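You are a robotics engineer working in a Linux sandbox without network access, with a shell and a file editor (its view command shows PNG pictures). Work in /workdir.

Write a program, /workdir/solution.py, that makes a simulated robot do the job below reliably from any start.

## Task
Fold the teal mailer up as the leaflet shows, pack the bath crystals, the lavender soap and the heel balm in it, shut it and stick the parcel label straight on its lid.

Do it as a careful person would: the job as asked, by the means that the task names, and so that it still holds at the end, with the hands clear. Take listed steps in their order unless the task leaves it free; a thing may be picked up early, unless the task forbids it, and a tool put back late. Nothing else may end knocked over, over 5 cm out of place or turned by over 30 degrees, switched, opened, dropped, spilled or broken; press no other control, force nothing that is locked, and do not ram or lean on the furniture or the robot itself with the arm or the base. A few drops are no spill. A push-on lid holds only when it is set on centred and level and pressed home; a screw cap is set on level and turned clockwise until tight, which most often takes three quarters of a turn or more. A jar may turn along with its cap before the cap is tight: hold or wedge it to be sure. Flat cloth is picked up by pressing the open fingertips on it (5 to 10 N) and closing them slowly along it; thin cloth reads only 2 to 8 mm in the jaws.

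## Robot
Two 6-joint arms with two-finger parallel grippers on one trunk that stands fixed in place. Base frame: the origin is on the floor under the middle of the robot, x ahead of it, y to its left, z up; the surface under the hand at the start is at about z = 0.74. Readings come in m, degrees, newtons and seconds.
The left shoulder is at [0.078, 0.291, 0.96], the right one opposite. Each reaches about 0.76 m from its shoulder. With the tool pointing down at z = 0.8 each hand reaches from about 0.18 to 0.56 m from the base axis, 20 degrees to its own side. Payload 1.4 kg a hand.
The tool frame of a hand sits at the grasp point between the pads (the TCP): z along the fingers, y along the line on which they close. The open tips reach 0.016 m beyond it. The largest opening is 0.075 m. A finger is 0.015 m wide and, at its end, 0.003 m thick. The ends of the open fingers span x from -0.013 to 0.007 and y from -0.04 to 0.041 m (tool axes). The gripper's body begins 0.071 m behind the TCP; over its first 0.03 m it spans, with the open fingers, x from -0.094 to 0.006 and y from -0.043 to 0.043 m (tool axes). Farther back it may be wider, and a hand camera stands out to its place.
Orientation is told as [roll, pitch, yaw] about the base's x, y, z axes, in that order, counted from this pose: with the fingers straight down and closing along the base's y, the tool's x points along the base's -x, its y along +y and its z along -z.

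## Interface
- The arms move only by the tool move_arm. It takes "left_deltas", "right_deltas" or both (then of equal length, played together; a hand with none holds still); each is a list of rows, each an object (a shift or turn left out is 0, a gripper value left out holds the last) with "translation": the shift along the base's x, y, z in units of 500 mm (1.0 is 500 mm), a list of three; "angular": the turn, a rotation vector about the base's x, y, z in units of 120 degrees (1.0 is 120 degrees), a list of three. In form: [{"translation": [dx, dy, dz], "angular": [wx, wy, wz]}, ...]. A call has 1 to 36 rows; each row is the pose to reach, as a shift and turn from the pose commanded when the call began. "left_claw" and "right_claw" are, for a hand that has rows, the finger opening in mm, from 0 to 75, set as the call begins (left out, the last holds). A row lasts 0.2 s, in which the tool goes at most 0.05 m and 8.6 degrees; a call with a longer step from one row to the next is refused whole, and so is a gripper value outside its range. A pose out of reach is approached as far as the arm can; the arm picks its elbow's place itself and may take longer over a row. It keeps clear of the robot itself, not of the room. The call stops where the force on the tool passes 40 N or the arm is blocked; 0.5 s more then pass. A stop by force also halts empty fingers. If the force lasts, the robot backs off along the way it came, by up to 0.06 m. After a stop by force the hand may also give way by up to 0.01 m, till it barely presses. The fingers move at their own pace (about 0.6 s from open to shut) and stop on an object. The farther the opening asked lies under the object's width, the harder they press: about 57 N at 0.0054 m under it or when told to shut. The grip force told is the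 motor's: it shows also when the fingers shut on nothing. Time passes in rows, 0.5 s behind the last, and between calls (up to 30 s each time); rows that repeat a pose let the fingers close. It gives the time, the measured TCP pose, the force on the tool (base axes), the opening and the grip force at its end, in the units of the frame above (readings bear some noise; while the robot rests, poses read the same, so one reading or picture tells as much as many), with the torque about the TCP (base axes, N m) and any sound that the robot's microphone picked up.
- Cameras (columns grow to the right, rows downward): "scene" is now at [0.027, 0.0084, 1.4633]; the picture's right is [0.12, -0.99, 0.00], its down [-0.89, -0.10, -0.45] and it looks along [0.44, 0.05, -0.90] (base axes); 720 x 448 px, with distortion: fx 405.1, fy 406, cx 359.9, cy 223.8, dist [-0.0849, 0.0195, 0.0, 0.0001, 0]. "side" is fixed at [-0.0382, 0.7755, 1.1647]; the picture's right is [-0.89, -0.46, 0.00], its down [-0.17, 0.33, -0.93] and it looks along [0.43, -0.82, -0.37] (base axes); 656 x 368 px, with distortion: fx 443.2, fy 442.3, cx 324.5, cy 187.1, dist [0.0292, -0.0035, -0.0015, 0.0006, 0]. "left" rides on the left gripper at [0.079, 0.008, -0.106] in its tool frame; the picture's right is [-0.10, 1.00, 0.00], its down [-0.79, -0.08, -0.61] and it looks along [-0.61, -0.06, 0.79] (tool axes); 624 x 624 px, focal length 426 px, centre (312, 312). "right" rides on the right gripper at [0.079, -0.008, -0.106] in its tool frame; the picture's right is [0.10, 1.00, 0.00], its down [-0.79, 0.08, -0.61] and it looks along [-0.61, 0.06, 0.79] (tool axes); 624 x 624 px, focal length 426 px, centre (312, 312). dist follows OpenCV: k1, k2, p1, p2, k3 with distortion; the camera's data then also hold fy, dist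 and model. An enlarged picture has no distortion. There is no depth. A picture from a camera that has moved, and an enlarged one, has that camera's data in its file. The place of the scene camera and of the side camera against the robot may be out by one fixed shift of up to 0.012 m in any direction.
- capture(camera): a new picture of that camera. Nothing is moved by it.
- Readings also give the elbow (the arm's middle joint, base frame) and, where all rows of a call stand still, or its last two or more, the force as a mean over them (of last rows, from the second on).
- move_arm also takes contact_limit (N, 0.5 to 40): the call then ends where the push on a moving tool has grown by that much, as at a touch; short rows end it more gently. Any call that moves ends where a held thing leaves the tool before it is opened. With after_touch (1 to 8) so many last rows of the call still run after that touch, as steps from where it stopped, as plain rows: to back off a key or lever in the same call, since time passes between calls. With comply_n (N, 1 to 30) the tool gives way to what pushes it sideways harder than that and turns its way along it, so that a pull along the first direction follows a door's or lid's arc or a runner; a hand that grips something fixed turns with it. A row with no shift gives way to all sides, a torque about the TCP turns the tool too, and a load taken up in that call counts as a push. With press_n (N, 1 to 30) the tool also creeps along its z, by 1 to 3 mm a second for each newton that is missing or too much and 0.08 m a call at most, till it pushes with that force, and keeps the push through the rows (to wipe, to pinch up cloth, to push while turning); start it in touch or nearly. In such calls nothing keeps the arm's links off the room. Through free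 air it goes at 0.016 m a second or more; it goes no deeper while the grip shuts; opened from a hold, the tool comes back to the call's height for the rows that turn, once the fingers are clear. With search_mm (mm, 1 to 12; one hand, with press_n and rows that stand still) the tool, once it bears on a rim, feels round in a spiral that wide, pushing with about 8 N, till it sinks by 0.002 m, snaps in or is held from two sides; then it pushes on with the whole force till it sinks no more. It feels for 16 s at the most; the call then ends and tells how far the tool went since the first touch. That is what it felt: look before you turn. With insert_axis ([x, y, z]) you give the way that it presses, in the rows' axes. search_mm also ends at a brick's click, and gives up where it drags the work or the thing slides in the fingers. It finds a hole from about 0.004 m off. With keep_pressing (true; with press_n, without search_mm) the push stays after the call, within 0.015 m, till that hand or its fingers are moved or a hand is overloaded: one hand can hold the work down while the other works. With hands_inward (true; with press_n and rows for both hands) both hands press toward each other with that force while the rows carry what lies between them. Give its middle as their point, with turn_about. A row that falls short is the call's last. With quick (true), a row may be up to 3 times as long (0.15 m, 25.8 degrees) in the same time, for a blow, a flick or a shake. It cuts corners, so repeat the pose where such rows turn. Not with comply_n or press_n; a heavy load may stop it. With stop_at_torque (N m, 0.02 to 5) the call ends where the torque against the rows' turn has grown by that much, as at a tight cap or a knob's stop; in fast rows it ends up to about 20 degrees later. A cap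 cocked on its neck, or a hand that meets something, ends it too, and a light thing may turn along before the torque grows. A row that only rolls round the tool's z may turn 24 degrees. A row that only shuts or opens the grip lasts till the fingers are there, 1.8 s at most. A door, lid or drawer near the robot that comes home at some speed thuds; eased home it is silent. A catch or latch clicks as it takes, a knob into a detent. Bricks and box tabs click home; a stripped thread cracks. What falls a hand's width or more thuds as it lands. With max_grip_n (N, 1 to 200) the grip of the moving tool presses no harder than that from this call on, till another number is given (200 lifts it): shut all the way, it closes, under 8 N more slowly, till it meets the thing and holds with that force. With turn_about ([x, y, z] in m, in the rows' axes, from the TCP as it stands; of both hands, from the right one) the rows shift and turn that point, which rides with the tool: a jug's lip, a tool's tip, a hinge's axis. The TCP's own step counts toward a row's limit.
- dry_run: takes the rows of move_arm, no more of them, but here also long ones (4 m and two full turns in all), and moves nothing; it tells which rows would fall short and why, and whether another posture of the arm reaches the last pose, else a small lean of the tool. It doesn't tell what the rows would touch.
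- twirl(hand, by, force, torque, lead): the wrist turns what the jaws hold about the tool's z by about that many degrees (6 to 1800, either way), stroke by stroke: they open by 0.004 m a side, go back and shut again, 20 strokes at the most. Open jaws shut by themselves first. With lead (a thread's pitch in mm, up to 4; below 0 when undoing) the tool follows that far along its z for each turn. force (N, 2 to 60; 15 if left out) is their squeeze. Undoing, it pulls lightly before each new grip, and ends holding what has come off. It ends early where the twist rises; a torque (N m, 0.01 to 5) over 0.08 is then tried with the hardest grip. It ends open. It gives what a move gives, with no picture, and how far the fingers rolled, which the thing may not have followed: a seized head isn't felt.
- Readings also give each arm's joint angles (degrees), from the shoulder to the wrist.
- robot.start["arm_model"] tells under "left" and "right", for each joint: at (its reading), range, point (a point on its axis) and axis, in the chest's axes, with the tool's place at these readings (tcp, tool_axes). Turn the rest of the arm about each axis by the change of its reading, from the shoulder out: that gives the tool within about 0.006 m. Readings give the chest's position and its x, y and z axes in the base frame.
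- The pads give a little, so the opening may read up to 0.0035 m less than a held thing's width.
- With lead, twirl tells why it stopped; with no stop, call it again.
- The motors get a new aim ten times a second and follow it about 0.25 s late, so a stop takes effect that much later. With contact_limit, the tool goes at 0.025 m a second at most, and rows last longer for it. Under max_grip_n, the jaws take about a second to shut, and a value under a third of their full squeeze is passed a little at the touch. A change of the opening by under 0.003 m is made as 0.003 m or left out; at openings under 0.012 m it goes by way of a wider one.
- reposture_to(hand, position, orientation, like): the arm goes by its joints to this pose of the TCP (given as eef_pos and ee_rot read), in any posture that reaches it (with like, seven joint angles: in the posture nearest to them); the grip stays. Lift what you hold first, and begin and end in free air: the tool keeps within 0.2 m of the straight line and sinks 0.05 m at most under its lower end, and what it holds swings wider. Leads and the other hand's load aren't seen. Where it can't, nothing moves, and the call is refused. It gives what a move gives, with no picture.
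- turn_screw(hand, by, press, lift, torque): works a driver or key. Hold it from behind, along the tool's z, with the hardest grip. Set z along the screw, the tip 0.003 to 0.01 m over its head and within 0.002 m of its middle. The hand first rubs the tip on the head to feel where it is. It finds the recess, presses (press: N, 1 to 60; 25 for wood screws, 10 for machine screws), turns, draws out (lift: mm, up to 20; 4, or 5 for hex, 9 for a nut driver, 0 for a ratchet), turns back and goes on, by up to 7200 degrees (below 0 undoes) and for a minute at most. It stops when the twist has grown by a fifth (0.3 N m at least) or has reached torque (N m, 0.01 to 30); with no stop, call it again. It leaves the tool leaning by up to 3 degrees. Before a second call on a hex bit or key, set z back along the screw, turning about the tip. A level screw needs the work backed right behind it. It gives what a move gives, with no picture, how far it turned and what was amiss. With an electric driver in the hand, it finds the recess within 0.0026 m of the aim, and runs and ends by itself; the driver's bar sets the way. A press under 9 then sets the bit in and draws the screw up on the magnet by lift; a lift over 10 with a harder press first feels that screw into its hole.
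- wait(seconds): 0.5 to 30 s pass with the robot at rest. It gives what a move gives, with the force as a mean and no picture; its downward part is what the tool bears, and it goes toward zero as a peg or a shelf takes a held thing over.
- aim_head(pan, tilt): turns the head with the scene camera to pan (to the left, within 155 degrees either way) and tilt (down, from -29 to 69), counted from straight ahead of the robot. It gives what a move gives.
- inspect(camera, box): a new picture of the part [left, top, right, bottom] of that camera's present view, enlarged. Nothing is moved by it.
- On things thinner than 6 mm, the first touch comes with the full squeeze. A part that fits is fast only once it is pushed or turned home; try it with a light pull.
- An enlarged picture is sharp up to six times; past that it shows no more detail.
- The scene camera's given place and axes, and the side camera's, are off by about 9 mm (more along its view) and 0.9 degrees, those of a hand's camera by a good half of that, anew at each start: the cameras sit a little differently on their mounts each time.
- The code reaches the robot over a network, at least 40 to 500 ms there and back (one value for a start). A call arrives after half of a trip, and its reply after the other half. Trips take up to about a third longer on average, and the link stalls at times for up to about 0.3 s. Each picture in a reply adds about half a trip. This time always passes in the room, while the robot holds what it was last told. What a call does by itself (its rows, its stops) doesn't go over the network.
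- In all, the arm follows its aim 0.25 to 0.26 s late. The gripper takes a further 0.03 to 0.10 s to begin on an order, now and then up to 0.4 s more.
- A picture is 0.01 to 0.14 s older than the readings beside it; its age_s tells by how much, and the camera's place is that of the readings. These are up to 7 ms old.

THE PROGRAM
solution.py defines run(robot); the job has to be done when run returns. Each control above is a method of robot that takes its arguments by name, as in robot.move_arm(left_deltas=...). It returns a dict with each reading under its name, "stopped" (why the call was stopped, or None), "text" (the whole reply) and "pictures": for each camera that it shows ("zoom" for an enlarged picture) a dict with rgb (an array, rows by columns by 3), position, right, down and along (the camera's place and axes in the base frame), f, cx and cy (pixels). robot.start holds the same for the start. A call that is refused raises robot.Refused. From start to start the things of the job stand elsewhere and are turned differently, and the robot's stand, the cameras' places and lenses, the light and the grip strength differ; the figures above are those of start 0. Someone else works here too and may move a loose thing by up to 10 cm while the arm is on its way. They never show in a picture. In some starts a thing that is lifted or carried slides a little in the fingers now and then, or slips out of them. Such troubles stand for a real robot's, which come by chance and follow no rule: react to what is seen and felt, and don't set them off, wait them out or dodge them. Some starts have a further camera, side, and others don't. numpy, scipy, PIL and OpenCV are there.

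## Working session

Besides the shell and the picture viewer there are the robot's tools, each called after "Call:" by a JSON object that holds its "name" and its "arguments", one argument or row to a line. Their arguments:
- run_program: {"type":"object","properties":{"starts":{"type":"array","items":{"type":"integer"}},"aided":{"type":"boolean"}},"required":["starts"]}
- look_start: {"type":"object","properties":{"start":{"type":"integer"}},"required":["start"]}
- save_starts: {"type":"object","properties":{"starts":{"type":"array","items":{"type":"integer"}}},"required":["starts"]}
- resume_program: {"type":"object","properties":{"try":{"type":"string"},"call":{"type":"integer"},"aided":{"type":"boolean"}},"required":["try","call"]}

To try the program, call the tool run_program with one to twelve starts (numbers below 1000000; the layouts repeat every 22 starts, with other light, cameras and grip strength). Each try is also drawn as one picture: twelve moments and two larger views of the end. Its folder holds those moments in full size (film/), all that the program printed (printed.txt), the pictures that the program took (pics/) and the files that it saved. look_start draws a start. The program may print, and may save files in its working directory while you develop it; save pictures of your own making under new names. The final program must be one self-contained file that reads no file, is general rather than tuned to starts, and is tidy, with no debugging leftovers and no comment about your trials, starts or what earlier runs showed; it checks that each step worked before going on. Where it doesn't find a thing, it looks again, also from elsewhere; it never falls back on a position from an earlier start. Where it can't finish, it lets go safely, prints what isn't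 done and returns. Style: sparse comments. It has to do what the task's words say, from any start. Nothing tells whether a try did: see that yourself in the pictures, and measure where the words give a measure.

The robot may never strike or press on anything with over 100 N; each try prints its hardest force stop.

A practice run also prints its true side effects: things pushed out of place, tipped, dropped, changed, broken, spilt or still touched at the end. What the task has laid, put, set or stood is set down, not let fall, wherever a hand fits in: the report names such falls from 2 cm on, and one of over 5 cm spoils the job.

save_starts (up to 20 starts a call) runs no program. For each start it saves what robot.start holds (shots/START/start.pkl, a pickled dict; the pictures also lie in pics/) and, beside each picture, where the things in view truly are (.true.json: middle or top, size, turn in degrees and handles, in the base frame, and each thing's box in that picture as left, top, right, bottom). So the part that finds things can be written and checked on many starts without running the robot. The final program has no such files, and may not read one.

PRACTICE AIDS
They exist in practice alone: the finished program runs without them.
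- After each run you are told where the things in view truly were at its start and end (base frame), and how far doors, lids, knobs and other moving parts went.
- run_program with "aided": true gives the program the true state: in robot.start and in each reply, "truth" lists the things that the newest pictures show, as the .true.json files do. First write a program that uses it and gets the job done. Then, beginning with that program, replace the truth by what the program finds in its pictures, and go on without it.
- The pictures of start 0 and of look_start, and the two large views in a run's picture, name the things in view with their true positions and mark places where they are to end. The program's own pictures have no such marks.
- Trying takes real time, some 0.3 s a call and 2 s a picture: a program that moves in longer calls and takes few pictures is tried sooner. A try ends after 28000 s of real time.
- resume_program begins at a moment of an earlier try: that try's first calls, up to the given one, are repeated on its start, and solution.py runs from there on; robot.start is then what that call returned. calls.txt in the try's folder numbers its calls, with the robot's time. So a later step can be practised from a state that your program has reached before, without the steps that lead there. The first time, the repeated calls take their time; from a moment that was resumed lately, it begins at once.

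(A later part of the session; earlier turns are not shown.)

```bash
cd /workdir; cat src/10_base.py src/20_blank.py src/40_arm.py
```

```text
"""Fold a card mailer, pack three cartons in it, shut it and stick the parcel label on its lid."""
import contextlib
import re

import cv2
import numpy as np
from numpy import cos, degrees, radians, sin
from numpy.linalg import norm
from scipy import ndimage, optimize
from scipy.spatial.transform import Rotation

TABLE = 0.74
CARD = 0.0028
UP = np.array([0, 0, 1.0])
LEVEL = np.array([1, 1, 0])
SIDES = {1: 'L', -1: 'R'}


class Trouble(Exception):
    """A step did not go as it should."""


class OutOfReach(Trouble):
    pass


def vec(*values):
    return np.array(values, float)


def unit(v):
    return np.asarray(v, float) / (norm(v) + 1e-12)


def turn(w):
    """Rotation matrix of a rotation vector."""
    a = np.sqrt(w[0] ** 2 + w[1] ** 2 + w[2] ** 2) + 1e-12
    K = np.array([[0, -w[2], w[1]], [w[2], 0, -w[0]], [-w[1], w[0], 0]]) / a
    return np.eye(3) + sin(a) * K + (1 - cos(a)) * K @ K


def rotvec(R):
    return Rotation.from_matrix(R).as_rotvec()


def angle_about(axis, a, b):
    return np.arctan2(axis @ np.cross(a, b), a @ b - (a @ axis) * (b @ axis))


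def yawed(angle):
    return turn(UP * radians(angle))


def wrapped(angle, period=360):
    return (angle + period / 2) % period - period / 2


def tool_axes(along, camera_side):
    z = unit(along)
    x = unit(camera_side - z * np.dot(camera_side, z))
    return np.c_[x, np.cross(z, x), z]


def grip_axes(yaw=0, forward=0, left=0):
    """Fingers down and turned by yaw, then the tips swung forward and to the left (degrees)."""
    return turn(radians([left, -forward, 0])) @ yawed(yaw) @ np.diag([-1.0, 1, -1])


def mirrored(half):
    return half + [(u, -v) for u, v in half[::-1]]


def blank_panels():
    """Parent, point on the crease, crease axis and outline of each panel; u runs forward, v left."""
    ear = [(61, 95), (62, 145), (65, 149), (104, 149), (118, 123), (120, 95)]
    wing = [(124, 87.3), (127, 100), (133, 111), (143, 122), (157, 132), (171, 140.3), (210, 140.3), (228, 87.3)]
    panels = {
        'base': (None, (0, 0), (0, 0), mirrored([(-59, 98), (59, 98)])),
        'front': ('base', (-59, 0), (0, 1), mirrored([(-111, 0), (-114, 8), (-122, 11), (-122, 95), (-59, 95)])),
        'back': ('base', (59, 0), (0, -1), mirrored([(59, 95), (122, 95)])),
        'lid': ('back', (122, 0), (0, -1), mirrored([(122, 87.3), (235.5, 87.3)])),
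        'tuck': ('lid', (235.5, 0), (0, -1), mirrored([(235.5, 82), (272, 82), (281, 79.5), (288.5, 72), (291.5, 62)])),
    }
    paired = {
        'front ear': ('front', 95, [(-u, v) for u, v in ear]),
        'back ear': ('back', 95, ear),
        'outer': ('base', 98, [(-60.3, 98), (-60.3, 161.3), (60.3, 161.3), (60.3, 98)]),
        'top': ('outer', 161.3, [(-56, 161.3), (-56, 168), (56, 168), (56, 161.3)]),
        'inner': ('top', 168, [(-56, 168), (-53, 228.5), (53, 228.5), (56, 168)]),
        'wing': ('lid', 87.3, wing),
    }
    for side, tag in SIDES.items():
        for name, (parent, crease, shape) in paired.items():
            parent = parent if parent in panels else parent + tag
            panels[name + tag] = (parent, (0, side * crease), (side, 0), [(u, side * v) for u, v in shape])
    for name, (parent, at, axis, shape) in panels.items():
        shape = np.array(shape) / 1000
        if cv2.contourArea(shape.astype(np.float32), True) < 0:
            shape = shape[::-1]
        panels[name] = (parent, vec(*at, 0) / 1000, vec(*axis, 0), shape)
    return panels


def rim_samples(shape, gap=0.004):
    points, normals = [], []
    for a, b in zip(shape, np.roll(shape, -1, 0)):
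        count = int(norm(b - a) / gap)
        for k in range(count):
            points.append([*(a + (b - a) * (k + .5) / count), 0])
            normals.append(unit([(b - a)[1], (a - b)[0], 0]))
    return np.array(points), np.array(normals)


def in_polygon(shape, points):
    a, b = shape[:, None], np.roll(shape, -1, 0)[:, None]
    spans = (a[..., 1] > points[:, 1]) != (b[..., 1] > points[:, 1])
    at = a[..., 0] + (points[:, 1] - a[..., 1]) * (b[..., 0] - a[..., 0]) / (b[..., 1] - a[..., 1] + 1e-12)
    return (spans & (points[:, 0] < at)).sum(0) % 2 == 1


def cut_samples(points, normals):
    cut = ~np.any([in_polygon(shape, points + normals * .0003) for *_, shape in PANELS.values()], 0)
    return points[cut], normals[cut]


PANELS = blank_panels()
RIMS = {name: rim_samples(panel[3]) for name, panel in PANELS.items()}
CUTS = {name: cut_samples(*rim) for name, rim in RIMS.items()}


def placed(state):
    """Turn and shift of each panel, for a state of x, y, yaw and crease angles."""
    frames = {'base': (yawed(state['yaw']), vec(state['x'], state['y'], TABLE + state.get('z', 0) + CARD / 2))}
    for name, (parent, at, axis, _) in PANELS.items():
        if parent:
            R, t = frames[parent]
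            fold = turn(axis * radians(state.get(name, 0)))
            frames[name] = (R @ fold, t + R @ (at - fold @ at))
    return frames


def ray_hits(frames, eye, points, skip=None):
    """Least fraction of the way from the eye to each point at which a panel is met."""
    best = np.full(len(points), np.inf)
    for name, (R, t) in frames.items():
        if name != skip:
            e, d = (eye - t) @ R, (points - eye) @ R
            k = (np.sign(e[2]) * CARD / 2 - e[2]) / (d[:, 2] + 1e-12)
            hit = (k > 0) & in_polygon(PANELS[name][3], e[:2] + k[:, None] * d[:, :2])
            best = np.where(hit, np.minimum(best, k), best)
    return best


TIP = 0.016
JOINTS = [0, 1, 3, 4, 5, 6]
FRICTION_LAG = radians([.2, .7, .5, .35, .36, .4])
STIFFNESS = vec(70, 70, 70, 11, 12, 9)
NO_LOAD = np.zeros(3)
CAMERA, PALM = vec(.078, 0, -.126), vec(.006, 0, -.079)
HAND = vec(*[(x, y, -back) for x, back in ((0, 0), (.007, .04), (-.045, .04), (.007, .08), (-.045, .08), (-.095, .062), (-.095, .117))
             for y in (-.045, 0, .045)], *[(x, y, -back) for x in (.06, .095) for y in (-.022, .022) for back in (.111, .141)])


class Link:
    """The robot and its newest readings."""

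    def __init__(self, robot):
        self.robot, self.last, self.arms, self.obstacles = robot, robot.start, [], []
        self.clicks = self.moves = 0

    def call(self, name, **args):
        reply = getattr(self.robot, name)(**args)
        self.moves += name == 'move_arm'
        if 'left_joint angles' in reply:
            self.last = reply
            self.clicks += ''.join(re.findall('heard:.*', reply['text'])).count('click')
        return reply

    def play(self, plans, carrying=False, **options):
        """Run plans of (joints, load) together; tells why they were stopped, if they were."""
        arms, slips, length = list(plans), 0, max(map(len, plans.values()))
        todo = [np.array(aims) for aims in zip(*(arm.aims(arm.stretched(plan, length)) for arm, plan in plans.items()))]
        while todo:
            steps, before = [], np.array([arm.aim for arm in arms])
            for aims in todo:
                count = int(max(arm.stride(a, b) for arm, a, b in zip(arms, before, aims))) + 1
                steps += [before + (aims - before) * k / count for k in range(1, count + 1)]
                before = aims
            rows = {arm.name + '_deltas': arm.rows([aims[k] for aims in steps[:36]]) for k, arm in enumerate(arms)}
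            reply = self.call('move_arm', **rows, **options)
            stop, todo = reply['stopped'], steps[36:]
            for other in self.arms:
                if stop and other not in arms and other.load.any() and other.force() @ other.load > -.5 * other.load @ other.load:
                    other.aim = other.read()
                    other.stay()
            if stop and 'left the tool' in stop and not carrying and slips < 3:
                todo, slips = steps[min(int(re.search(r'row (\d+)|$', stop)[1] or 36), len(steps)) - 1:], slips + 1
                for arm in arms:
                    arm.aim = arm.read()
            elif stop or 'out of reach' in reply['text']:
                for arm in arms:
                    arm.resync()
                return stop or 'out of reach'
        return None

    def push(self, paths, step=.008, opening=None, **options):
        """A move that is meant to meet something."""
        if opening is not None:
            options.update({arm.name + '_claw': float(np.clip(opening * 1000, 0, 75)) for arm in paths})
        return self.play({arm: arm.plan(path, step) for arm, path in paths.items()}, **options)

    def follow(self, courses, most=12, ways=(1, 1, 1)):
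        """Work along (point, axes, load, frame[, opening]) stops; the load that was missing turns on with the frame."""
        extra = {arm: np.zeros(3) for arm in courses}
        for stops in zip(*courses.values()):
            paths = {arm: [(p, R, load + frame @ extra[arm])] for arm, (p, R, load, frame, *_) in zip(courses, stops)}
            stop = self.push(paths, opening=(*stops[0], None)[4])
            if stop:
                raise Trouble(f'the arm was stopped: {stop}')
            for arm, (p, _, _, frame, *_) in zip(courses, stops):
                J = arm.chain(arm.goal)[2][:3]
                missing = np.linalg.solve(J / STIFFNESS @ J.T + 1e-3 * np.eye(3), (p - arm.pose()[0]) * ways)
                extra[arm] += .7 * frame.T @ (missing * ways)
                extra[arm] *= min(1, most / (norm(extra[arm]) + 1e-9))


class Arm:
    """One arm. Poses are those of the true fingertips; the readings differ by joint offsets."""

    def __init__(self, link, name):
        self.link, self.name, self.side = link, name, 1 if name == 'left' else -1
        model, chest = link.last['arm_model'][name], np.array(link.last['chest position'])
        self.home = radians(model['at'])[JOINTS]
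        self.range = radians(model['range'])[JOINTS]
        self.points = np.array(model['point'])[JOINTS] + chest
        self.axes = np.array([unit(model['axis'][k]) for k in JOINTS])
        self.tool = Rotation.from_matrix(np.array(model['tool_axes']).T).as_matrix()
        self.tip = np.array(model['tcp']) + chest + self.tool[:, 2] * TIP
        self.offset, self.mount, self.lever = np.zeros(6), np.zeros(6), np.zeros(3)
        self.resync()
        link.arms.append(self)

    def resync(self):
        """After a stop: the command lies as far beyond the readings as the remaining load tells."""
        self.goal, self.aim, self.drag, self.load = self.read(), self.read(), np.zeros(6), NO_LOAD
        if norm(self.force()) > 9:
            _, R, J = self.chain(self.goal)
            torque = self.link.last[self.name + '_torque'] - np.cross(R[:, 2] * TIP, self.force())
            self.aim, self.load = self.goal - np.r_[self.force(), torque] @ J / STIFFNESS, -self.force()

    def read(self):
        return radians(self.link.last[self.name + '_joint angles'])[JOINTS]

    def force(self):
        return np.array(self.link.last[self.name + '_ft_force'])

    def width(self):
        return self.link.last[self.name + '_gripper_width']

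    def chain(self, q):
        R, t, points, axes = np.eye(3), np.zeros(3), [], []
        for point, axis, angle in zip(self.points, self.axes, q - self.home):
            points.append(R @ point + t)
            axes.append(R @ axis)
            step = turn(axis * angle)
            R, t = R @ step, t + R @ (point - step @ point)
        tip = R @ self.tip + t
        return tip, R @ self.tool, np.vstack([np.cross(axes, tip - points).T, np.transpose(axes)])

    def pose(self, q=None):
        return self.chain((self.read() if q is None else q) + self.offset)[:2]

    def solve(self, p, R):
        """The readings at which the fingertips have this pose."""
        P, A, n = self.points, self.axes, self.axes[1]
        home = P[5] + A[5] * ((P[4] - P[5]) @ A[5])
        wrist = p + R @ self.tool.T @ (home - self.tip) - P[0]
        swing = angle_about(A[0], home - P[0], wrist)
        back = turn(-A[0] * swing)
        hand = back @ R @ self.tool.T
        pitch = angle_about(n, np.cross(n, A[5]), np.cross(n, hand @ A[5]))
        hand = turn(-n * pitch) @ hand
        yaw = angle_about(A[4], A[5], hand @ A[5])
        roll = angle_about(A[5], A[4], turn(-A[4] * yaw) @ hand @ A[4])
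        upper, fore, both = (v - n * (v @ n) for v in (
            P[2] - P[1], P[3] - P[2], back @ wrist + P[0] - turn(n * pitch) @ (home - P[3]) - P[1]))
        bend = (both @ both - upper @ upper - fore @ fore) / (2 * norm(upper) * norm(fore))
        elbow = np.arccos(np.clip(bend, -1, 1)) - angle_about(n, upper, fore)
        shoulder = angle_about(n, upper + turn(n * elbow) @ fore, both)
        q = wrapped(self.home + (swing, shoulder, elbow, pitch - shoulder - elbow, yaw, roll) - self.offset, 2 * np.pi)
        if abs(bend) > .999 or self.spare(q) < 3:
            raise OutOfReach(f'the {self.name} hand cannot reach {np.round(p, 3)}')
        return q

    def spare(self, q):
        return degrees(np.minimum(q - self.range[:, 0], self.range[:, 1] - q).min())

    def reaches(self, *poses, spare=6):
        """Whether at all these poses the joints have room, and the hand keeps off the trunk and the obstacles."""
        for p, R, *_ in poses:
            x, _, z = p + R @ CAMERA
            if x < .195 and z < .88 or any(block.gaps(p + HAND @ R.T).min() < .01 for block in self.link.obstacles):
                return False
            try:
                if self.spare(self.solve(p, R)) < spare:
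                    return False
            except OutOfReach:
                return False
        return True

    def choose(self, path, options):
        """The path of the first option that is within reach all along."""
        for stops in map(path, options):
            if self.reaches(*stops):
                return stops
        raise OutOfReach(f'the {self.name} hand cannot reach {np.round(stops[0][0], 3)}')

    def plan(self, path, step):
        """Joints and loads along straight lines through (point, axes) or (point, axes, force to push with)."""
        (p0, R0), load0, plan = self.pose(self.goal), self.load, []
        for p, R, load in ((*stop, NO_LOAD)[:3] for stop in path):
            w = rotvec(R @ R0.T)
            count = int(max(norm(p - p0) / step, degrees(norm(w)) / min(5.5, step * 600), norm(load - load0) / 1.5)) + 1
            for k in np.arange(1, count + 1) / count:
                plan.append((self.solve(p0 + (p - p0) * k, turn(w * k) @ R0), load0 + (load - load0) * k))
            p0, R0, load0 = p, R, load
        return plan

    def stretched(self, plan, length):
        table = np.array([np.r_[q, load] for q, load in [(self.goal, self.load), *plan]])
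        at = np.linspace(0, len(plan), length + 1)[1:]
        table = np.array([np.interp(at, range(len(table)), column) for column in table.T]).T
        return [(row[:6], row[6:]) for row in table]

    def aims(self, plan):
        """Commands that lead the soft joints by their friction and by what they yield under the load."""
        aims = []
        for q, load in plan:
            self.drag = np.clip(self.drag + (q - self.goal) / radians(.1), -1, 1)
            self.goal, self.load = q, load
            _, R, J = self.chain(q)
            aim = q + self.drag * FRICTION_LAG + np.r_[load, np.cross(R @ self.lever, load)] @ J / STIFFNESS
            aims.append(np.clip(aim, self.range[:, 0] + .01, self.range[:, 1] - .01))
        return aims

    def stride(self, a, b):
        """The way between two commands, in longest rows."""
        (p0, R0, _), (p1, R1, _) = self.chain(a), self.chain(b)
        return max(norm(p1 - p0) / .044, degrees(norm(rotvec(R1 @ R0.T))) / 8)

    def rows(self, aims):
        p0, R0, _ = self.chain(self.aim)
        rows = []
        for self.aim in aims:
            p, R, _ = self.chain(self.aim)
            shift = p - p0 - (R[:, 2] - R0[:, 2]) * TIP
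            rows.append({'translation': list(shift / .5), 'angular': list(degrees(rotvec(R @ R0.T)) / 120)})
        return rows

    def play(self, plan, opening=None, **options):
        if opening is not None:
            options[self.name + '_claw'] = float(np.clip(opening * 1000, 0, 75))
        return self.link.play({self: plan}, **options)

    def stay(self, rows=1, **options):
        return self.play([(self.goal, self.load)] * rows, **options)

    def settle(self, before, tolerance):
        """In free air: learn from the readings where the command lies, and make good the rest."""
        goal = self.goal
        for attempt in range(4):
            if norm(self.force()) > 7:
                break
            now = self.read()
            moved = (now - before) * self.drag > radians(.15)
            self.aim = np.where(moved, self.aim + .4 * (now + self.drag * FRICTION_LAG - self.aim), self.aim)
            self.aim = np.clip(self.aim, now - 1.6 * FRICTION_LAG, now + 1.6 * FRICTION_LAG)
            (p, R), (want, axes) = self.pose(), self.pose(goal)
            if attempt == 3 or norm(p - want) + .03 * norm(rotvec(R @ axes.T)) < tolerance:
                break
            before, self.goal = now, now
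            self.play([(goal, NO_LOAD)])

    def free(self, plan, opening=None, tolerance=.004):
        before = self.read()
        stop, self.lever = self.play(plan, opening), np.zeros(3)
        if stop:
            raise Trouble(f'the {self.name} arm was stopped: {stop}')
        self.settle(before, tolerance)

    def line(self, *path, step=.025, opening=None, tolerance=.004):
        self.free(self.plan(path, step), opening, tolerance)

    def push(self, *path, **options):
        return self.link.push({self: path}, **options)

    def follow(self, stops, most=12, ways=(1, 1, 1)):
        self.link.follow({self: stops}, most, ways)

    def touch(self, p, R, limit=3):
        return self.push((p, R), step=.004, contact_limit=limit) is not None

    def swing(self, p, R, opening=None, tolerance=.02):
        """Go to a pose by the joints, keeping the fingertips as high as at the lower end."""
        start, end = self.goal, self.solve(p, R)
        floor = min(self.pose(start)[0][2], p[2]) - .005
        poses = [self.pose(start + (end - start) * k) for k in np.linspace(0, 1, 41)]
        size = max(max(norm(b[0] - a[0]) / .033, degrees(norm(rotvec(b[1] @ a[1].T))) / 6) for a, b in zip(poses, poses[1:]))
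        plan = []
        for k in np.linspace(0, 1, int(40 * size) + 2)[1:]:
            q = start + (end - start) * k
            at, axes = self.pose(q)
            plan.append((q if at[2] >= floor else self.solve(vec(at[0], at[1], floor), axes), NO_LOAD))
        self.free(plan, opening, tolerance)

    def shoot(self):
        """A picture with the camera's given pose in the tool's frame, and the readings."""
        pic, q = prepared(self.link.call('capture', camera=self.name)['pictures'][self.name]), self.read()
        (p, R, _), (eye, axes) = self.chain(q), camera_pose(pic)
        return with_pose(pic, R.T @ (eye - p), R.T @ axes), q

    def eye(self, pic, q, offset, mount):
        (p, R, _), (eye, axes) = self.chain(q + offset), camera_pose(pic)
        return p + R @ (eye + mount[:3]), R @ turn(mount[3:]) @ axes

    def look(self):
        pic, q = self.shoot()
        return with_pose(pic, *self.eye(pic, q, self.offset, self.mount))
```

```bash
cd /workdir; cat src/50_cell.py
```

```text
SURVEY = [(-.07, .06, .18, 0, 0, 0), (-.03, .10, .12, -70, 0, 0), (-.07, .02, .12, 45, 0, 0), (-.06, .06, .11, 0, 25, 0),
          (.0, .08, .11, 0, -15, 0), (-.04, .0, .11, -20, 0, -35), (.06, .12, .11, -120, 0, 0), (-.02, .12, .11, -70, 30, 0)]
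HEAD_POSES = [(0, 60), (25, 55), (-25, 55), (0, 45)]
PARKING = vec(.27, .42, .95)
DWELL = 22


class Cell:
    """Both arms, the head camera and what is known of the mailer."""

    def __init__(self, robot):
        self.link = Link(robot)
        self.arms = {1: Arm(self.link, 'left'), -1: Arm(self.link, 'right')}
        self.head_error, self.view, self.taken = np.zeros(6), None, (None, 0)
        self.state = {'x': .42, 'y': 0, 'yaw': 0}

    def way(self, u, v, z=0):
        return yawed(self.state['yaw']) @ vec(u, v, z)

    def at(self, u, v, z=0):
        """A point of the mailer's frame; z counts from the table."""
        return vec(self.state['x'], self.state['y'], TABLE) + self.way(u, v, z)

    def axes(self, yaw=0, forward=0, left=0):
        return yawed(self.state['yaw']) @ grip_axes(yaw, forward, left)

    def spot(self, name, u, v, z=0, **angles):
        """Where a point of the flat blank lies now."""
        R, t = placed({**self.state, **angles})[name]
        return R @ vec(u, v, z) + t

    def above(self, arm, p, R, height):
        top, inward = vec(p[0], p[1], max(p[2], TABLE + height)), unit((arm.points[0] - p) * LEVEL)
        return next((top + inward * k for k in (0, .015, .03, .05, .07, -.03, -.06) if arm.reaches((top + inward * k, R))), top)

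    def rise(self, arm, height=.13, opening=None):
        p, R = arm.pose(arm.goal)
        if arm.load.any():
            arm.push((p, R))
        if p[2] < TABLE + height:
            arm.line((self.above(arm, p, R, height), R), opening=opening, tolerance=.02)

    def hover(self, arm, p, R, opening=None, height=.13):
        """Come down on a pose from above, or as steeply as the arm's reach allows."""
        self.rise(arm, height)
        arm.swing(self.above(arm, p, R, height), R, opening)
        arm.line((p, R))

    def nip(self, arm, thickness, grip):
        """Shut the jaws, and make sure that they hold something of this thickness."""
        for _ in range(6):
            before = arm.width()
            arm.stay(2, opening=0, max_grip_n=grip)
            if abs(arm.width() - before) < .0006:
                break
        if not max(thickness - .005, .001) < arm.width() < thickness + .004:
            raise Trouble(f'the {arm.name} hand has no proper hold')

    def let_go(self, arm, opening, away):
        p, R = arm.pose(arm.goal)
        arm.push((p, R))
        arm.stay(2, opening=opening)
        arm.line((p + away, R), tolerance=.02)

    def park(self, arm):
        if norm(arm.pose(arm.goal)[0] - PARKING * (1, arm.side, 1)) > .03:
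            arm.swing(PARKING * (1, arm.side, 1), grip_axes(), opening=.075, tolerance=.05)

    def sidestep(self, arm):
        """Leave the box round the front of its upright lid."""
        p, R = arm.pose(arm.goal)
        u, v, z = (p - self.at(0, 0)) @ yawed(self.state['yaw'])
        if self.state.get('back', 0) > 30 and v * arm.side < .19:
            arm.line((self.above(arm, self.at(min(u, -.02), .2 * arm.side, z), R, 0), R), tolerance=.03)

    def clear(self, *arms):
        for arm in arms or self.arms.values():
            self.rise(arm)
            self.sidestep(arm)
            self.park(arm)

    def withdraw(self):
        """Loosen both grips and lift the hands off whatever they touch."""
        for attempt in (0, 1, 2):
            try:
                for arm in self.arms.values():
                    for lift in (.01, .03):
                        p, R = arm.pose(arm.goal)
                        if p[2] < TABLE + .2 and arm.reaches((p - R[:, 2] * lift, R), spare=3):
                            arm.push((p - R[:, 2] * lift, R), opening=max(arm.width(), .012) + .006, max_grip_n=60)
                return self.clear()
            except Trouble:
                if attempt == 2:
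                    raise

    def until(self, complaint, done, work, tries=3):
        """Repeat a piece of work until it is seen to be done."""
        while not done():
            if not tries:
                raise Trouble(complaint)
            tries -= 1
            try:
                work()
            except Trouble as trouble:
                self.note('TROUBLE', trouble)
                self.withdraw()

    def overview(self, head=HEAD_POSES[0]):
        if (head, self.link.moves) == self.taken:
            return self.view
        if head != self.taken[0]:
            self.link.call('aim_head', pan=head[0], tilt=head[1])
            self.link.call('wait', seconds=.5)
        self.view = moved_camera(prepared(self.link.call('capture', camera='scene')['pictures']['scene']), self.head_error)
        self.taken = head, self.link.moves
        return self.view

    def closer(self, centre, width):
        """An enlarged head picture of the surroundings of a point."""
        uv = project(self.view, Block(centre, 0, vec(width, width, .02)).corners())
        box = np.r_[uv.min(0).clip(0), np.minimum(uv.max(0), self.view['rgb'].shape[1::-1])]
        reply = self.link.call('inspect', camera='scene', box=[int(edge) for edge in box])
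        return moved_camera(prepared(reply['pictures']['zoom']), self.head_error)

    def fitted(self, state, pic, loose=()):
        """The share of the outline that fits, and the state with place and loose creases laid on the picture."""
        keys = ['x', 'y', 'yaw', *loose]
        x, _, share = fit_outline(lambda x: [({**state, **dict(zip(keys, x))}, pic)], [state.get(key, 0) for key in keys],
                                  [.01, .01, 3] + [15] * len(loose), (16, 10, 6, 4, 3))
        return share, {**state, **dict(zip(keys, x))}

    def track(self, *loose):
        share, self.state = self.fitted(self.state, self.overview(), loose)
        self.note('track', self.state, share)
        return share

    def observe(self, *loose, rivals=({},)):
        """With the hands away: follow the mailer in the likeliest of some states, and seek it anew if it has gone."""
        def rated(state):
            share, state = self.fitted(state, self.view, loose)
            return overlap(self.view, state) + .3 * share, share, state

        def sought(state):
            return match_mailer(self.view, state, state['yaw'] + np.arange(-48, 49, 4))[1]

        self.clear()
        for head in HEAD_POSES:
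            self.overview(head)
            fits = [rated({**self.state, **rival}) for rival in rivals]
            if max(fit[0] for fit in fits) < 1.06:
                fits += [rated(sought(fit[2])) for fit in fits]
            rating, share, state = max(fits, key=lambda fit: fit[0])
            self.note('observe', state, share, rating)
            if rating > .85:
                self.state = state
                return share
        raise Trouble('the mailer was not seen as it should be')

    def find_blank(self):
        self.clear()
        for head in HEAD_POSES:
            score, self.state = match_mailer(self.overview(head), self.state, range(-180, 180, 4))
            if score > .55:
                return
        raise Trouble('the flat mailer was not found')

    def survey(self, arm, shots):
        count = 0
        for x, y, z, yaw, forward, left in SURVEY:
            try:
                arm.swing(vec(min(self.state['x'], .42) + x, self.state['y'] + y * arm.side, TABLE + z),
                          grip_axes(yaw * arm.side, forward, left * arm.side))
            except OutOfReach:
                continue
            self.link.call('wait', seconds=.5)
            raw, q = arm.shoot()
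            pic, guess = with_pose(raw, *arm.eye(raw, q, arm.offset, arm.mount)), self.state
            if count == 0:
                guess = match_mailer(pic, guess, guess['yaw'] + np.arange(-16, 17, 2))[1]
            found = eye_over_blank(pic, guess, (40, 28, 20, 14, 10, 6, 4, 3))
            self.note('survey', arm.name, found[3])
            if found[3] > .35:
                shots.append((arm, raw, q, found))
                count += 1
                self.adjust(shots, 2)
        self.park(arm)
        return count

    def calibrate(self):
        """The flat blank is the target that shows the arms' joint offsets and the cameras' errors."""
        for _ in range(3):
            self.head_error, self.taken = np.zeros(6), (None, 0)
            for arm in self.arms.values():
                arm.offset, arm.mount = np.zeros((2, 6))
            self.find_blank()
            shots = [(None, self.view, None, eye_over_blank(self.view, self.state, (10, 6, 4, 3, 3)))]
            if all(self.survey(arm, shots) >= 4 for arm in self.arms.values()):
                misfit, before = self.adjust(shots, 8), self.at(.1, 0)
                if self.observe() > .7 and norm(self.at(.1, 0) - before) < .008 and misfit < 2:
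                    return
        raise Trouble('the cameras did not agree on the place of the mailer')

    def adjust(self, shots, rounds):
        sigma = np.r_[1, 1, 60, ([.04] * 6 + [.004] * 3 + [.008] * 3) * 2, [.012] * 3 + [.015] * 3]
        slots = {self.arms[1]: 3, self.arms[-1]: 15}

        def misses(z):
            x = z * sigma
            origin, frame, parts = vec(x[0], x[1], TABLE), yawed(x[2]), [z[3:]]
            for arm, pic, q, (p, R, weight, _) in shots:
                if arm:
                    eye, axes = arm.eye(pic, q, *x[slots[arm]:slots[arm] + 12].reshape(2, 6))
                else:
                    eye, axes = camera_pose(moved_camera(pic, x[27:]))
                parts.append(weight @ np.r_[frame.T @ (eye - origin) - p, rotvec(frame.T @ axes @ R.T)])
            return np.concatenate(parts)

        start = [self.state[key] for key in ('x', 'y', 'yaw')] + [v for arm in slots for v in (*arm.offset, *arm.mount)]
        fit = optimize.least_squares(misses, np.r_[start, self.head_error] / sigma, max_nfev=rounds + 1)
        x = fit.x * sigma
        self.state, self.head_error = dict(zip(('x', 'y', 'yaw'), x)), x[27:]
        for arm, k in slots.items():
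            arm.offset, arm.mount = x[k:k + 12].reshape(2, 6)
        self.note('adjust', np.sqrt(np.mean(fit.fun ** 2)))
        return np.sqrt(np.mean(fit.fun ** 2))

    def note(self, *words):
        pass
```

```bash
cd /workdir; cat src/60_fold.py
```

```text
LID_TOP = .0655


def crease_moment(angle, length):
    return length * (.22 + .013 * angle)


class Folder(Cell):
    """Turns the flat blank into an open box."""

    def angle(self, name):
        """Look how far a crease is folded."""
        self.observe()
        if self.state.get(name, 0) > 30:
            angles = np.arange(-10., 125, 2)
            fits = np.array([overlap(self.view, {**self.state, name: angle}) for angle in angles])
            lines = gauge(self.closer(self.spot(name, *PANELS[name][3].mean(0)), .24), self.state, name, angles)
            self.note('dump', name, angles, fits, lines)
            self.state[name] = angles[(np.minimum(fits + .003 - fits.max(), 0) * 30 + lines - .0004 * abs(angles - self.state[name])).argmax()]
        self.state = self.fitted(self.state, self.view, [name] * int(self.state.get(name, 0) < 45))[1]
        self.note('angle', name, self.state[name])
        return self.state[name]

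    def land(self, arm, p, R, opening):
        self.hover(arm, p + UP * .015, R, opening)
        if not arm.touch(p - UP * .012, R):
            raise Trouble('the card was not felt under the fingers')

    def pin(self, side, u, v):
        """Hold the blank down with both fingertips of one hand, which leans away from the other."""
        arm = self.arms[side]
        self.land(arm, self.at(u, v * side, CARD + .003), self.axes(-90 * side, 0, -30 * side), .075)
        arm.push((*arm.pose(), -UP * 20))
        arm.stay(4, press_n=25, keep_pressing=True, insert_axis=[0, 0, -1])
        self.track()

    def slide(self, x, y):
        """Drag the blank square to a place, with the fingertips of each hand on a side wall."""
        origin, spin, courses = self.at(0, 0), -self.state['yaw'], {}
        shift = vec(x, y, TABLE) - origin
        shares = np.r_[0, np.linspace(0, 1, int((norm(shift) + .14 * abs(radians(spin))) / .025) + 2)[1:], 1, 1]
        for side, arm in self.arms.items():
            p = self.at(-.02, .135 * side, CARD)
            way = shift + yawed(spin) @ (p - origin) - (p - origin)
            pull = 1.5 * way / max(norm(way), .01)

            def course(lean):
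                return [(origin + shift * k + yawed(spin * k) @ (p - origin), yawed(spin * k) @ self.axes(0, lean),
                         pull * (k > 0) - UP * 6, np.eye(3)) for k in shares]

            courses[arm] = arm.choose(course, (12, 22, 32, 0))
            self.hover(arm, p + UP * .008, courses[arm][0][1], .05)
        self.link.follow(courses, 4, LEVEL)
        self.state.update(x=x, y=y, yaw=0)
        self.link.push({arm: [course[-1][:2]] for arm, course in courses.items()})

    def settle_at(self, x, y, slack, move):
        """Move the mailer until it lies square at a place, asking a little less each time."""
        slacks = iter(slack + .003 * np.arange(9))

        def there():
            self.observe()
            slack = next(slacks)
            return np.hypot(self.state['x'] - x, self.state['y'] - y) < slack and abs(self.state['yaw']) < 2 + 130 * slack

        self.until('the mailer is not in its working place', there, move, 5)

    def bring(self, x, y, slack=.006):
        self.settle_at(x, y, slack, lambda: self.slide(x, y))

    def crease(self, arm, name, point):
        """A point on the crease of a lying panel, the way out over the panel, and along the crease from the arm."""
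        hinge, along = self.at(*point), self.way(*PANELS[name][2])
        return hinge, np.cross(UP, along), along * np.sign(along @ (hinge - arm.points[0]))

    def pry(self, arm, name, point, radius, leans):
        """Raise a lying panel a little: one fingertip pins its neighbour, the other grips its edge and tilts up."""
        hinge, out, away = self.crease(arm, name, point)
        slip = (.075 - radius) / 2

        def stroke(lean):
            def hand(tilt, opening=.075, force=0, lift=0, shift=0):
                R = tool_axes(out * sin(radians(tilt)) - UP * cos(radians(tilt)) + away * lean, -away)
                pivot = hinge + out * (shift - slip) + UP * (CARD + lift)
                return pivot + R[:, 1] * np.sign(R[:, 1] @ out) * opening / 2, R, -UP * force

            return [hand(-2, lift=.012), hand(-2), hand(-1, force=20),
                    *[hand(tilt, radius + .004, 20) for tilt in (-1, -1, -1, -1, 0, 1, 2, 3, 4, 12)], hand(30, radius, 20, shift=slip),
                    hand(30, .075, 12, shift=slip), hand(25, shift=slip), hand(-2, lift=.03)]

        path, caught = arm.choose(stroke, leans), 0
        self.hover(arm, *path[0][:2], .075)
        for _ in range(4):
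            arm.push(*path[1:3])
            arm.push(*path[3:-3], step=.004, opening=radius - .02, max_grip_n=17)
            caught += arm.width() > radius - .012
            arm.push(*path[-3:], opening=.075, step=.012)
            if caught == 2:
                break
        self.note('pry', name, caught, _ + 1)
        self.state[name] = 13

    def turn_over(self, arm, name, point, radius, length, tilt, peak):
        """Get the outer finger under a raised panel and lay the panel over until its crease has set."""
        hinge, out, away = self.crease(arm, name, point)
        start, inside = self.state[name], radius - .011
        along = -out * sin(radians(tilt)) - UP * cos(radians(tilt))
        depth = min(.011, (radius * sin(radians(start)) - .007) / cos(radians(tilt)))
        angles = np.linspace(start, peak, int((peak - start) / 11) + 2)

        def course(lean):
            R = tool_axes(along + away * lean, -away)

            def finger(r, angle, past=0, share=0, inward=0):
                frame = turn(np.cross(out, UP) * radians(angle))
                tip = hinge + frame @ out * r + along * past - R[:, 1] * np.sign(R[:, 1] @ out) * .02
                return tip, R, frame @ (UP - out * inward) * share * crease_moment(angle, length) / r, frame

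            return [finger(radius + .014, max(start - 9, 7)), finger(radius + .003, start, depth),
                    *[finger(radius - .001, a, depth, 1, .4) if a < 90 - tilt else finger(inside, a, 0, 1) for a in angles],
                    *[finger(inside, a, 0, k) for a, k in zip(np.linspace(peak, .5 * peak, 5), (1, .7, .4, .1, 0))],
                    finger(radius + .025, .5 * peak - 25)]

        stops = arm.choose(course, (.28, .42, .55, .7, .8))
        self.hover(arm, *stops[0][:2], .04)
        arm.push(stops[1][:3], step=.006)
        arm.follow(stops[2:-6])
        self.link.call('wait', seconds=DWELL)
        arm.push(*[stop[:3] for stop in stops[-6:]], step=.012)
        self.state[name] = peak - 58

    def stand_up(self, place, side, name, point, radius, length, leans, pin, tilt, peak):
        slacks = iter((.018, .018, .008, .008, .008))

        def work():
            self.bring(*place, next(slacks))
            if self.state[name] < 9:
                self.pry(self.arms[side], name, point, radius, leans)
            else:
                self.pin(-side, *pin)
                self.turn_over(self.arms[side], name, point, radius, length, tilt, peak)

        self.until(f'the {name} does not stand', lambda: self.angle(name) > peak - 66, work, 5)

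    def twist(self, side, peak=152):
        """Pinch a front ear from above and turn it in about its crease."""
        arm, name = self.arms[side], 'front ear' + SIDES[side]

        def hand(angle, lift=0):
            R, t = placed({**self.state, name: angle})[name]
            return R @ vec(-.089 - lift, .135 * side, 0) + t, tool_axes(R[:, 0], -side * R[:, 1])

        self.pin(-side, .02, .13)
        now = self.state[name]
        start, rest = max(now, 30), peak - 58
        self.hover(arm, hand(now, .04)[0], hand(start)[1], .036)
        arm.line((hand(now)[0], hand(start)[1]), tolerance=.003)
        arm.push(hand(start), step=.004, opening=0, max_grip_n=30)
        self.nip(arm, CARD, 30)
        arm.follow([(*hand(a), NO_LOAD, np.eye(3)) for a in np.linspace(start, peak, int((peak - start) / 25) + 2)[1:]], 5)
        self.link.call('wait', seconds=DWELL)
        arm.push(*[hand(a) for a in np.linspace(peak, rest, 5)], step=.012)
        arm.stay(2, opening=.03)
        arm.line(hand(rest, .06), tolerance=.02)
        self.state[name] = rest

    def raise_back(self, side):
        """The hands take turns at the back ears; the one of this side ends holding the wall up and the mailer down."""
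        def hand(who, angle, end, down=0):
            name = 'back ear' + SIDES[who]
            return self.spot(name, .093, .134 * who, **{'back': angle, name: 90}), self.axes(0, angle - end + 43), -UP * down

        now = self.state.get('back', 0)
        turns = [(who, end) for who, end in ((side, 27), (-side, 57), (side, 91)) if end > now + 10]
        for count, (who, end) in enumerate(turns):
            arm, other = self.arms[who], self.arms[-who]
            p, R, _ = hand(who, now, end)
            self.hover(arm, p + UP * .04, R, .03)
            arm.line((p, R), tolerance=.003)
            self.nip(arm, CARD, 60)
            if count:
                self.let_go(other, .03, -other.pose()[1][:, 2] * .05)
                self.clear(other)
            arm.push(*[hand(who, a, end, np.interp(a, (0, 25, 45), (0, 2, 6))) for a in np.linspace(now, end, 5)], step=.005)
            self.state['back'] = now = end
        self.arms[side].push(hand(side, 91, 91, 11))

    def roll(self, side):
        """The inner finger curls the side wall up and over, the outer one props it, the palm presses the tabs home."""
        arm = self.arms[side]

        def hand(v, z, tilt, opening, inward=0, down=0, lean=.8):
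            """The inner fingertip at v and z (mm)."""
            across = self.way(0, side * cos(radians(tilt)), -sin(radians(tilt)))
            R = tool_axes(self.way(lean, -side * sin(radians(tilt)), -cos(radians(tilt))), self.way(-1, 0))
            tip = self.at(.012, side * v / 1000, z / 1000)
            return tip + across * opening / 2000, R, self.way(0, -side * inward, -down), np.eye(3), opening / 1000

        def straddle(angle, tilt, down, lean=.8):
            """The inner fingertip on the inner wall, which hangs at this angle below level."""
            v, z = 90 - 45 * cos(radians(angle)), 66 - 45 * sin(radians(angle))
            return hand(v, z, tilt, (99.5 - v) / cos(radians(tilt)), 2.5, down, lean)

        def press(force, **jaws):
            (p, R), arm.lever = hand(90, 14, 0, 9, lean=1)[:2], PALM
            for down in np.arange(max(-arm.load[2], 8), 44, 2.5):
                if arm.push((p, R, self.way(.3, -.1 * side, -1) * down), **jaws) or norm(arm.force()) > force:
                    break
            arm.stay(2)

        def seat(grip, force):
            arm.push(hand(90, 25, 0, 9, lean=1)[:3], opening=0, max_grip_n=57)
            arm.push(hand(90, 19, 0, 9, lean=1)[:3], max_grip_n=35)
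            if .007 < arm.width() < .012:
                press(force, max_grip_n=grip)
            self.note('seat', arm.width(), arm.force()[2], self.link.clicks - clicks)
            if self.link.clicks > clicks:
                arm.stay(2, opening=.014)
                press(33)
                return True

        clicks = self.link.clicks
        for _ in range(4):
            self.track()
            self.hover(arm, *hand(243, 8, 45, 0)[:2], 0)
            arm.push(hand(220, 7, 45, 0)[:2], step=.005)
            arm.follow([hand(214, 22, 45, 0, 1, -1), hand(207, 44, 45, 0, 1, -1.5), hand(193, 69, 45, 20, 1, -1.5),
                        hand(174, 88, 45, 40, 1.5, -1), hand(153, 100, 45, 58, 1.5, -.5), hand(130, 104, 45, 72, 1.5),
                        hand(108, 101, 45, 72, 2), hand(88, 93, 45, 72, 2, .5), hand(70, 85, 45, 66, 2, 1),
                        hand(54, 78, 35, 57, 2.5, 1.5), straddle(0, 22, 2), straddle(20, 15, 2.5),
                        straddle(40, 10, 2.5), straddle(58, 5, 2, .9), straddle(74, 0, 1.5, 1)], 3)
            home = seat(6, 30) or seat(9, 33) or seat(4, 35)
            self.let_go(arm, .03, UP * .07)
            self.clear(arm)
            if home:
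                self.state.update({name + SIDES[side]: 90 for name in ('outer', 'top', 'inner', 'front ear', 'back ear')}, front=90, back=90)
                return
        raise Trouble('the tabs of a side wall did not click home')

    def clamp(self, side, u, force=10):
        """Pinch a finished side wall and bear down on it."""
        arm, p, R = self.arms[side], self.at(u, .0947 * side, .04), self.axes(0, 33)
        self.hover(arm, p + UP * .04, R, .035)
        arm.line((p, R), tolerance=.003)
        self.nip(arm, .0095, 40)
        arm.push((p, R, -UP * force))

    def shift_box(self, x, y):
        def work():
            side = 1 if self.state['y'] + y > -.02 else -1
            arm, shut = self.arms[side], self.state.get('lid', 0) > 80
            point, axes = ((0, 0, LID_TOP), (-90 * side, 0, -25 * side)) if shut else ((-.02, .0947 * side, .04), (0, 33))
            if shut:
                self.hover(arm, self.at(*point) + UP * .01, self.axes(*axes), .06)
            else:
                self.clamp(side, point[0], 0)
            start = self.at(*point), self.axes(*axes), -UP * 5 * shut, np.eye(3)
            self.state.update(x=x, y=y, yaw=0)
            arm.follow([start] + [(self.at(*point), self.axes(*axes), *start[2:])] * 3, 3, LEVEL)
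            self.let_go(arm, .06 if shut else .035, UP * .05)

        self.settle_at(x, y, .01, work)

    def side_wall(self, side):
        """Roll a side wall in while the other hand holds the back wall's ear or the finished side."""
        sprung = {name + SIDES[side]: 33 for name in ('outer', 'top', 'inner')}
        if side == 1:
            if 'back' in self.state:
                self.observe('back', rivals=[{'back': back, **rival} for back in (10, 33) for rival in ({}, sprung)])
            self.raise_back(-1)
        else:
            self.observe(rivals=[{}, sprung])
            self.clamp(1, .005)
        self.roll(side)
        self.let_go(self.arms[-side], .02 if side == 1 else .035, UP * .05)

    def fold(self, ears, walls):
        self.bring(*ears)
        self.stand_up(ears, 1, 'front', (-.059, .055), .063, .19, (0, .2, .4), (.052, .075), 27, 147)
        for side in SIDES:
            name = 'front ear' + SIDES[side]
            self.bring(*ears, .018)
            self.until(f'the {name} is not folded in', lambda: self.angle(name) > 82, lambda: self.twist(side))
        for side in SIDES:
            self.stand_up(ears, side, 'back ear' + SIDES[side], (.085, .095 * side), .054, .059, (.3, .42, .55, .7), (.02, .13), 33, 152)
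        self.bring(*walls)
        for side, arm in self.arms.items():
            name = 'inner' + SIDES[side]
            self.until(f'the {name} wall does not lift', lambda: self.angle(name) > 9,
                       lambda: self.pry(arm, name, (0, .168 * side), .0605, (.25, .4, .55)))
        for side, tag in SIDES.items():
            self.until('a side wall is not rolled in', lambda: self.state.get('outer' + tag) == 90, lambda: self.side_wall(side), 2)
        if self.observe('lid') < .7:
            raise Trouble('the walls do not stand as they should')
```

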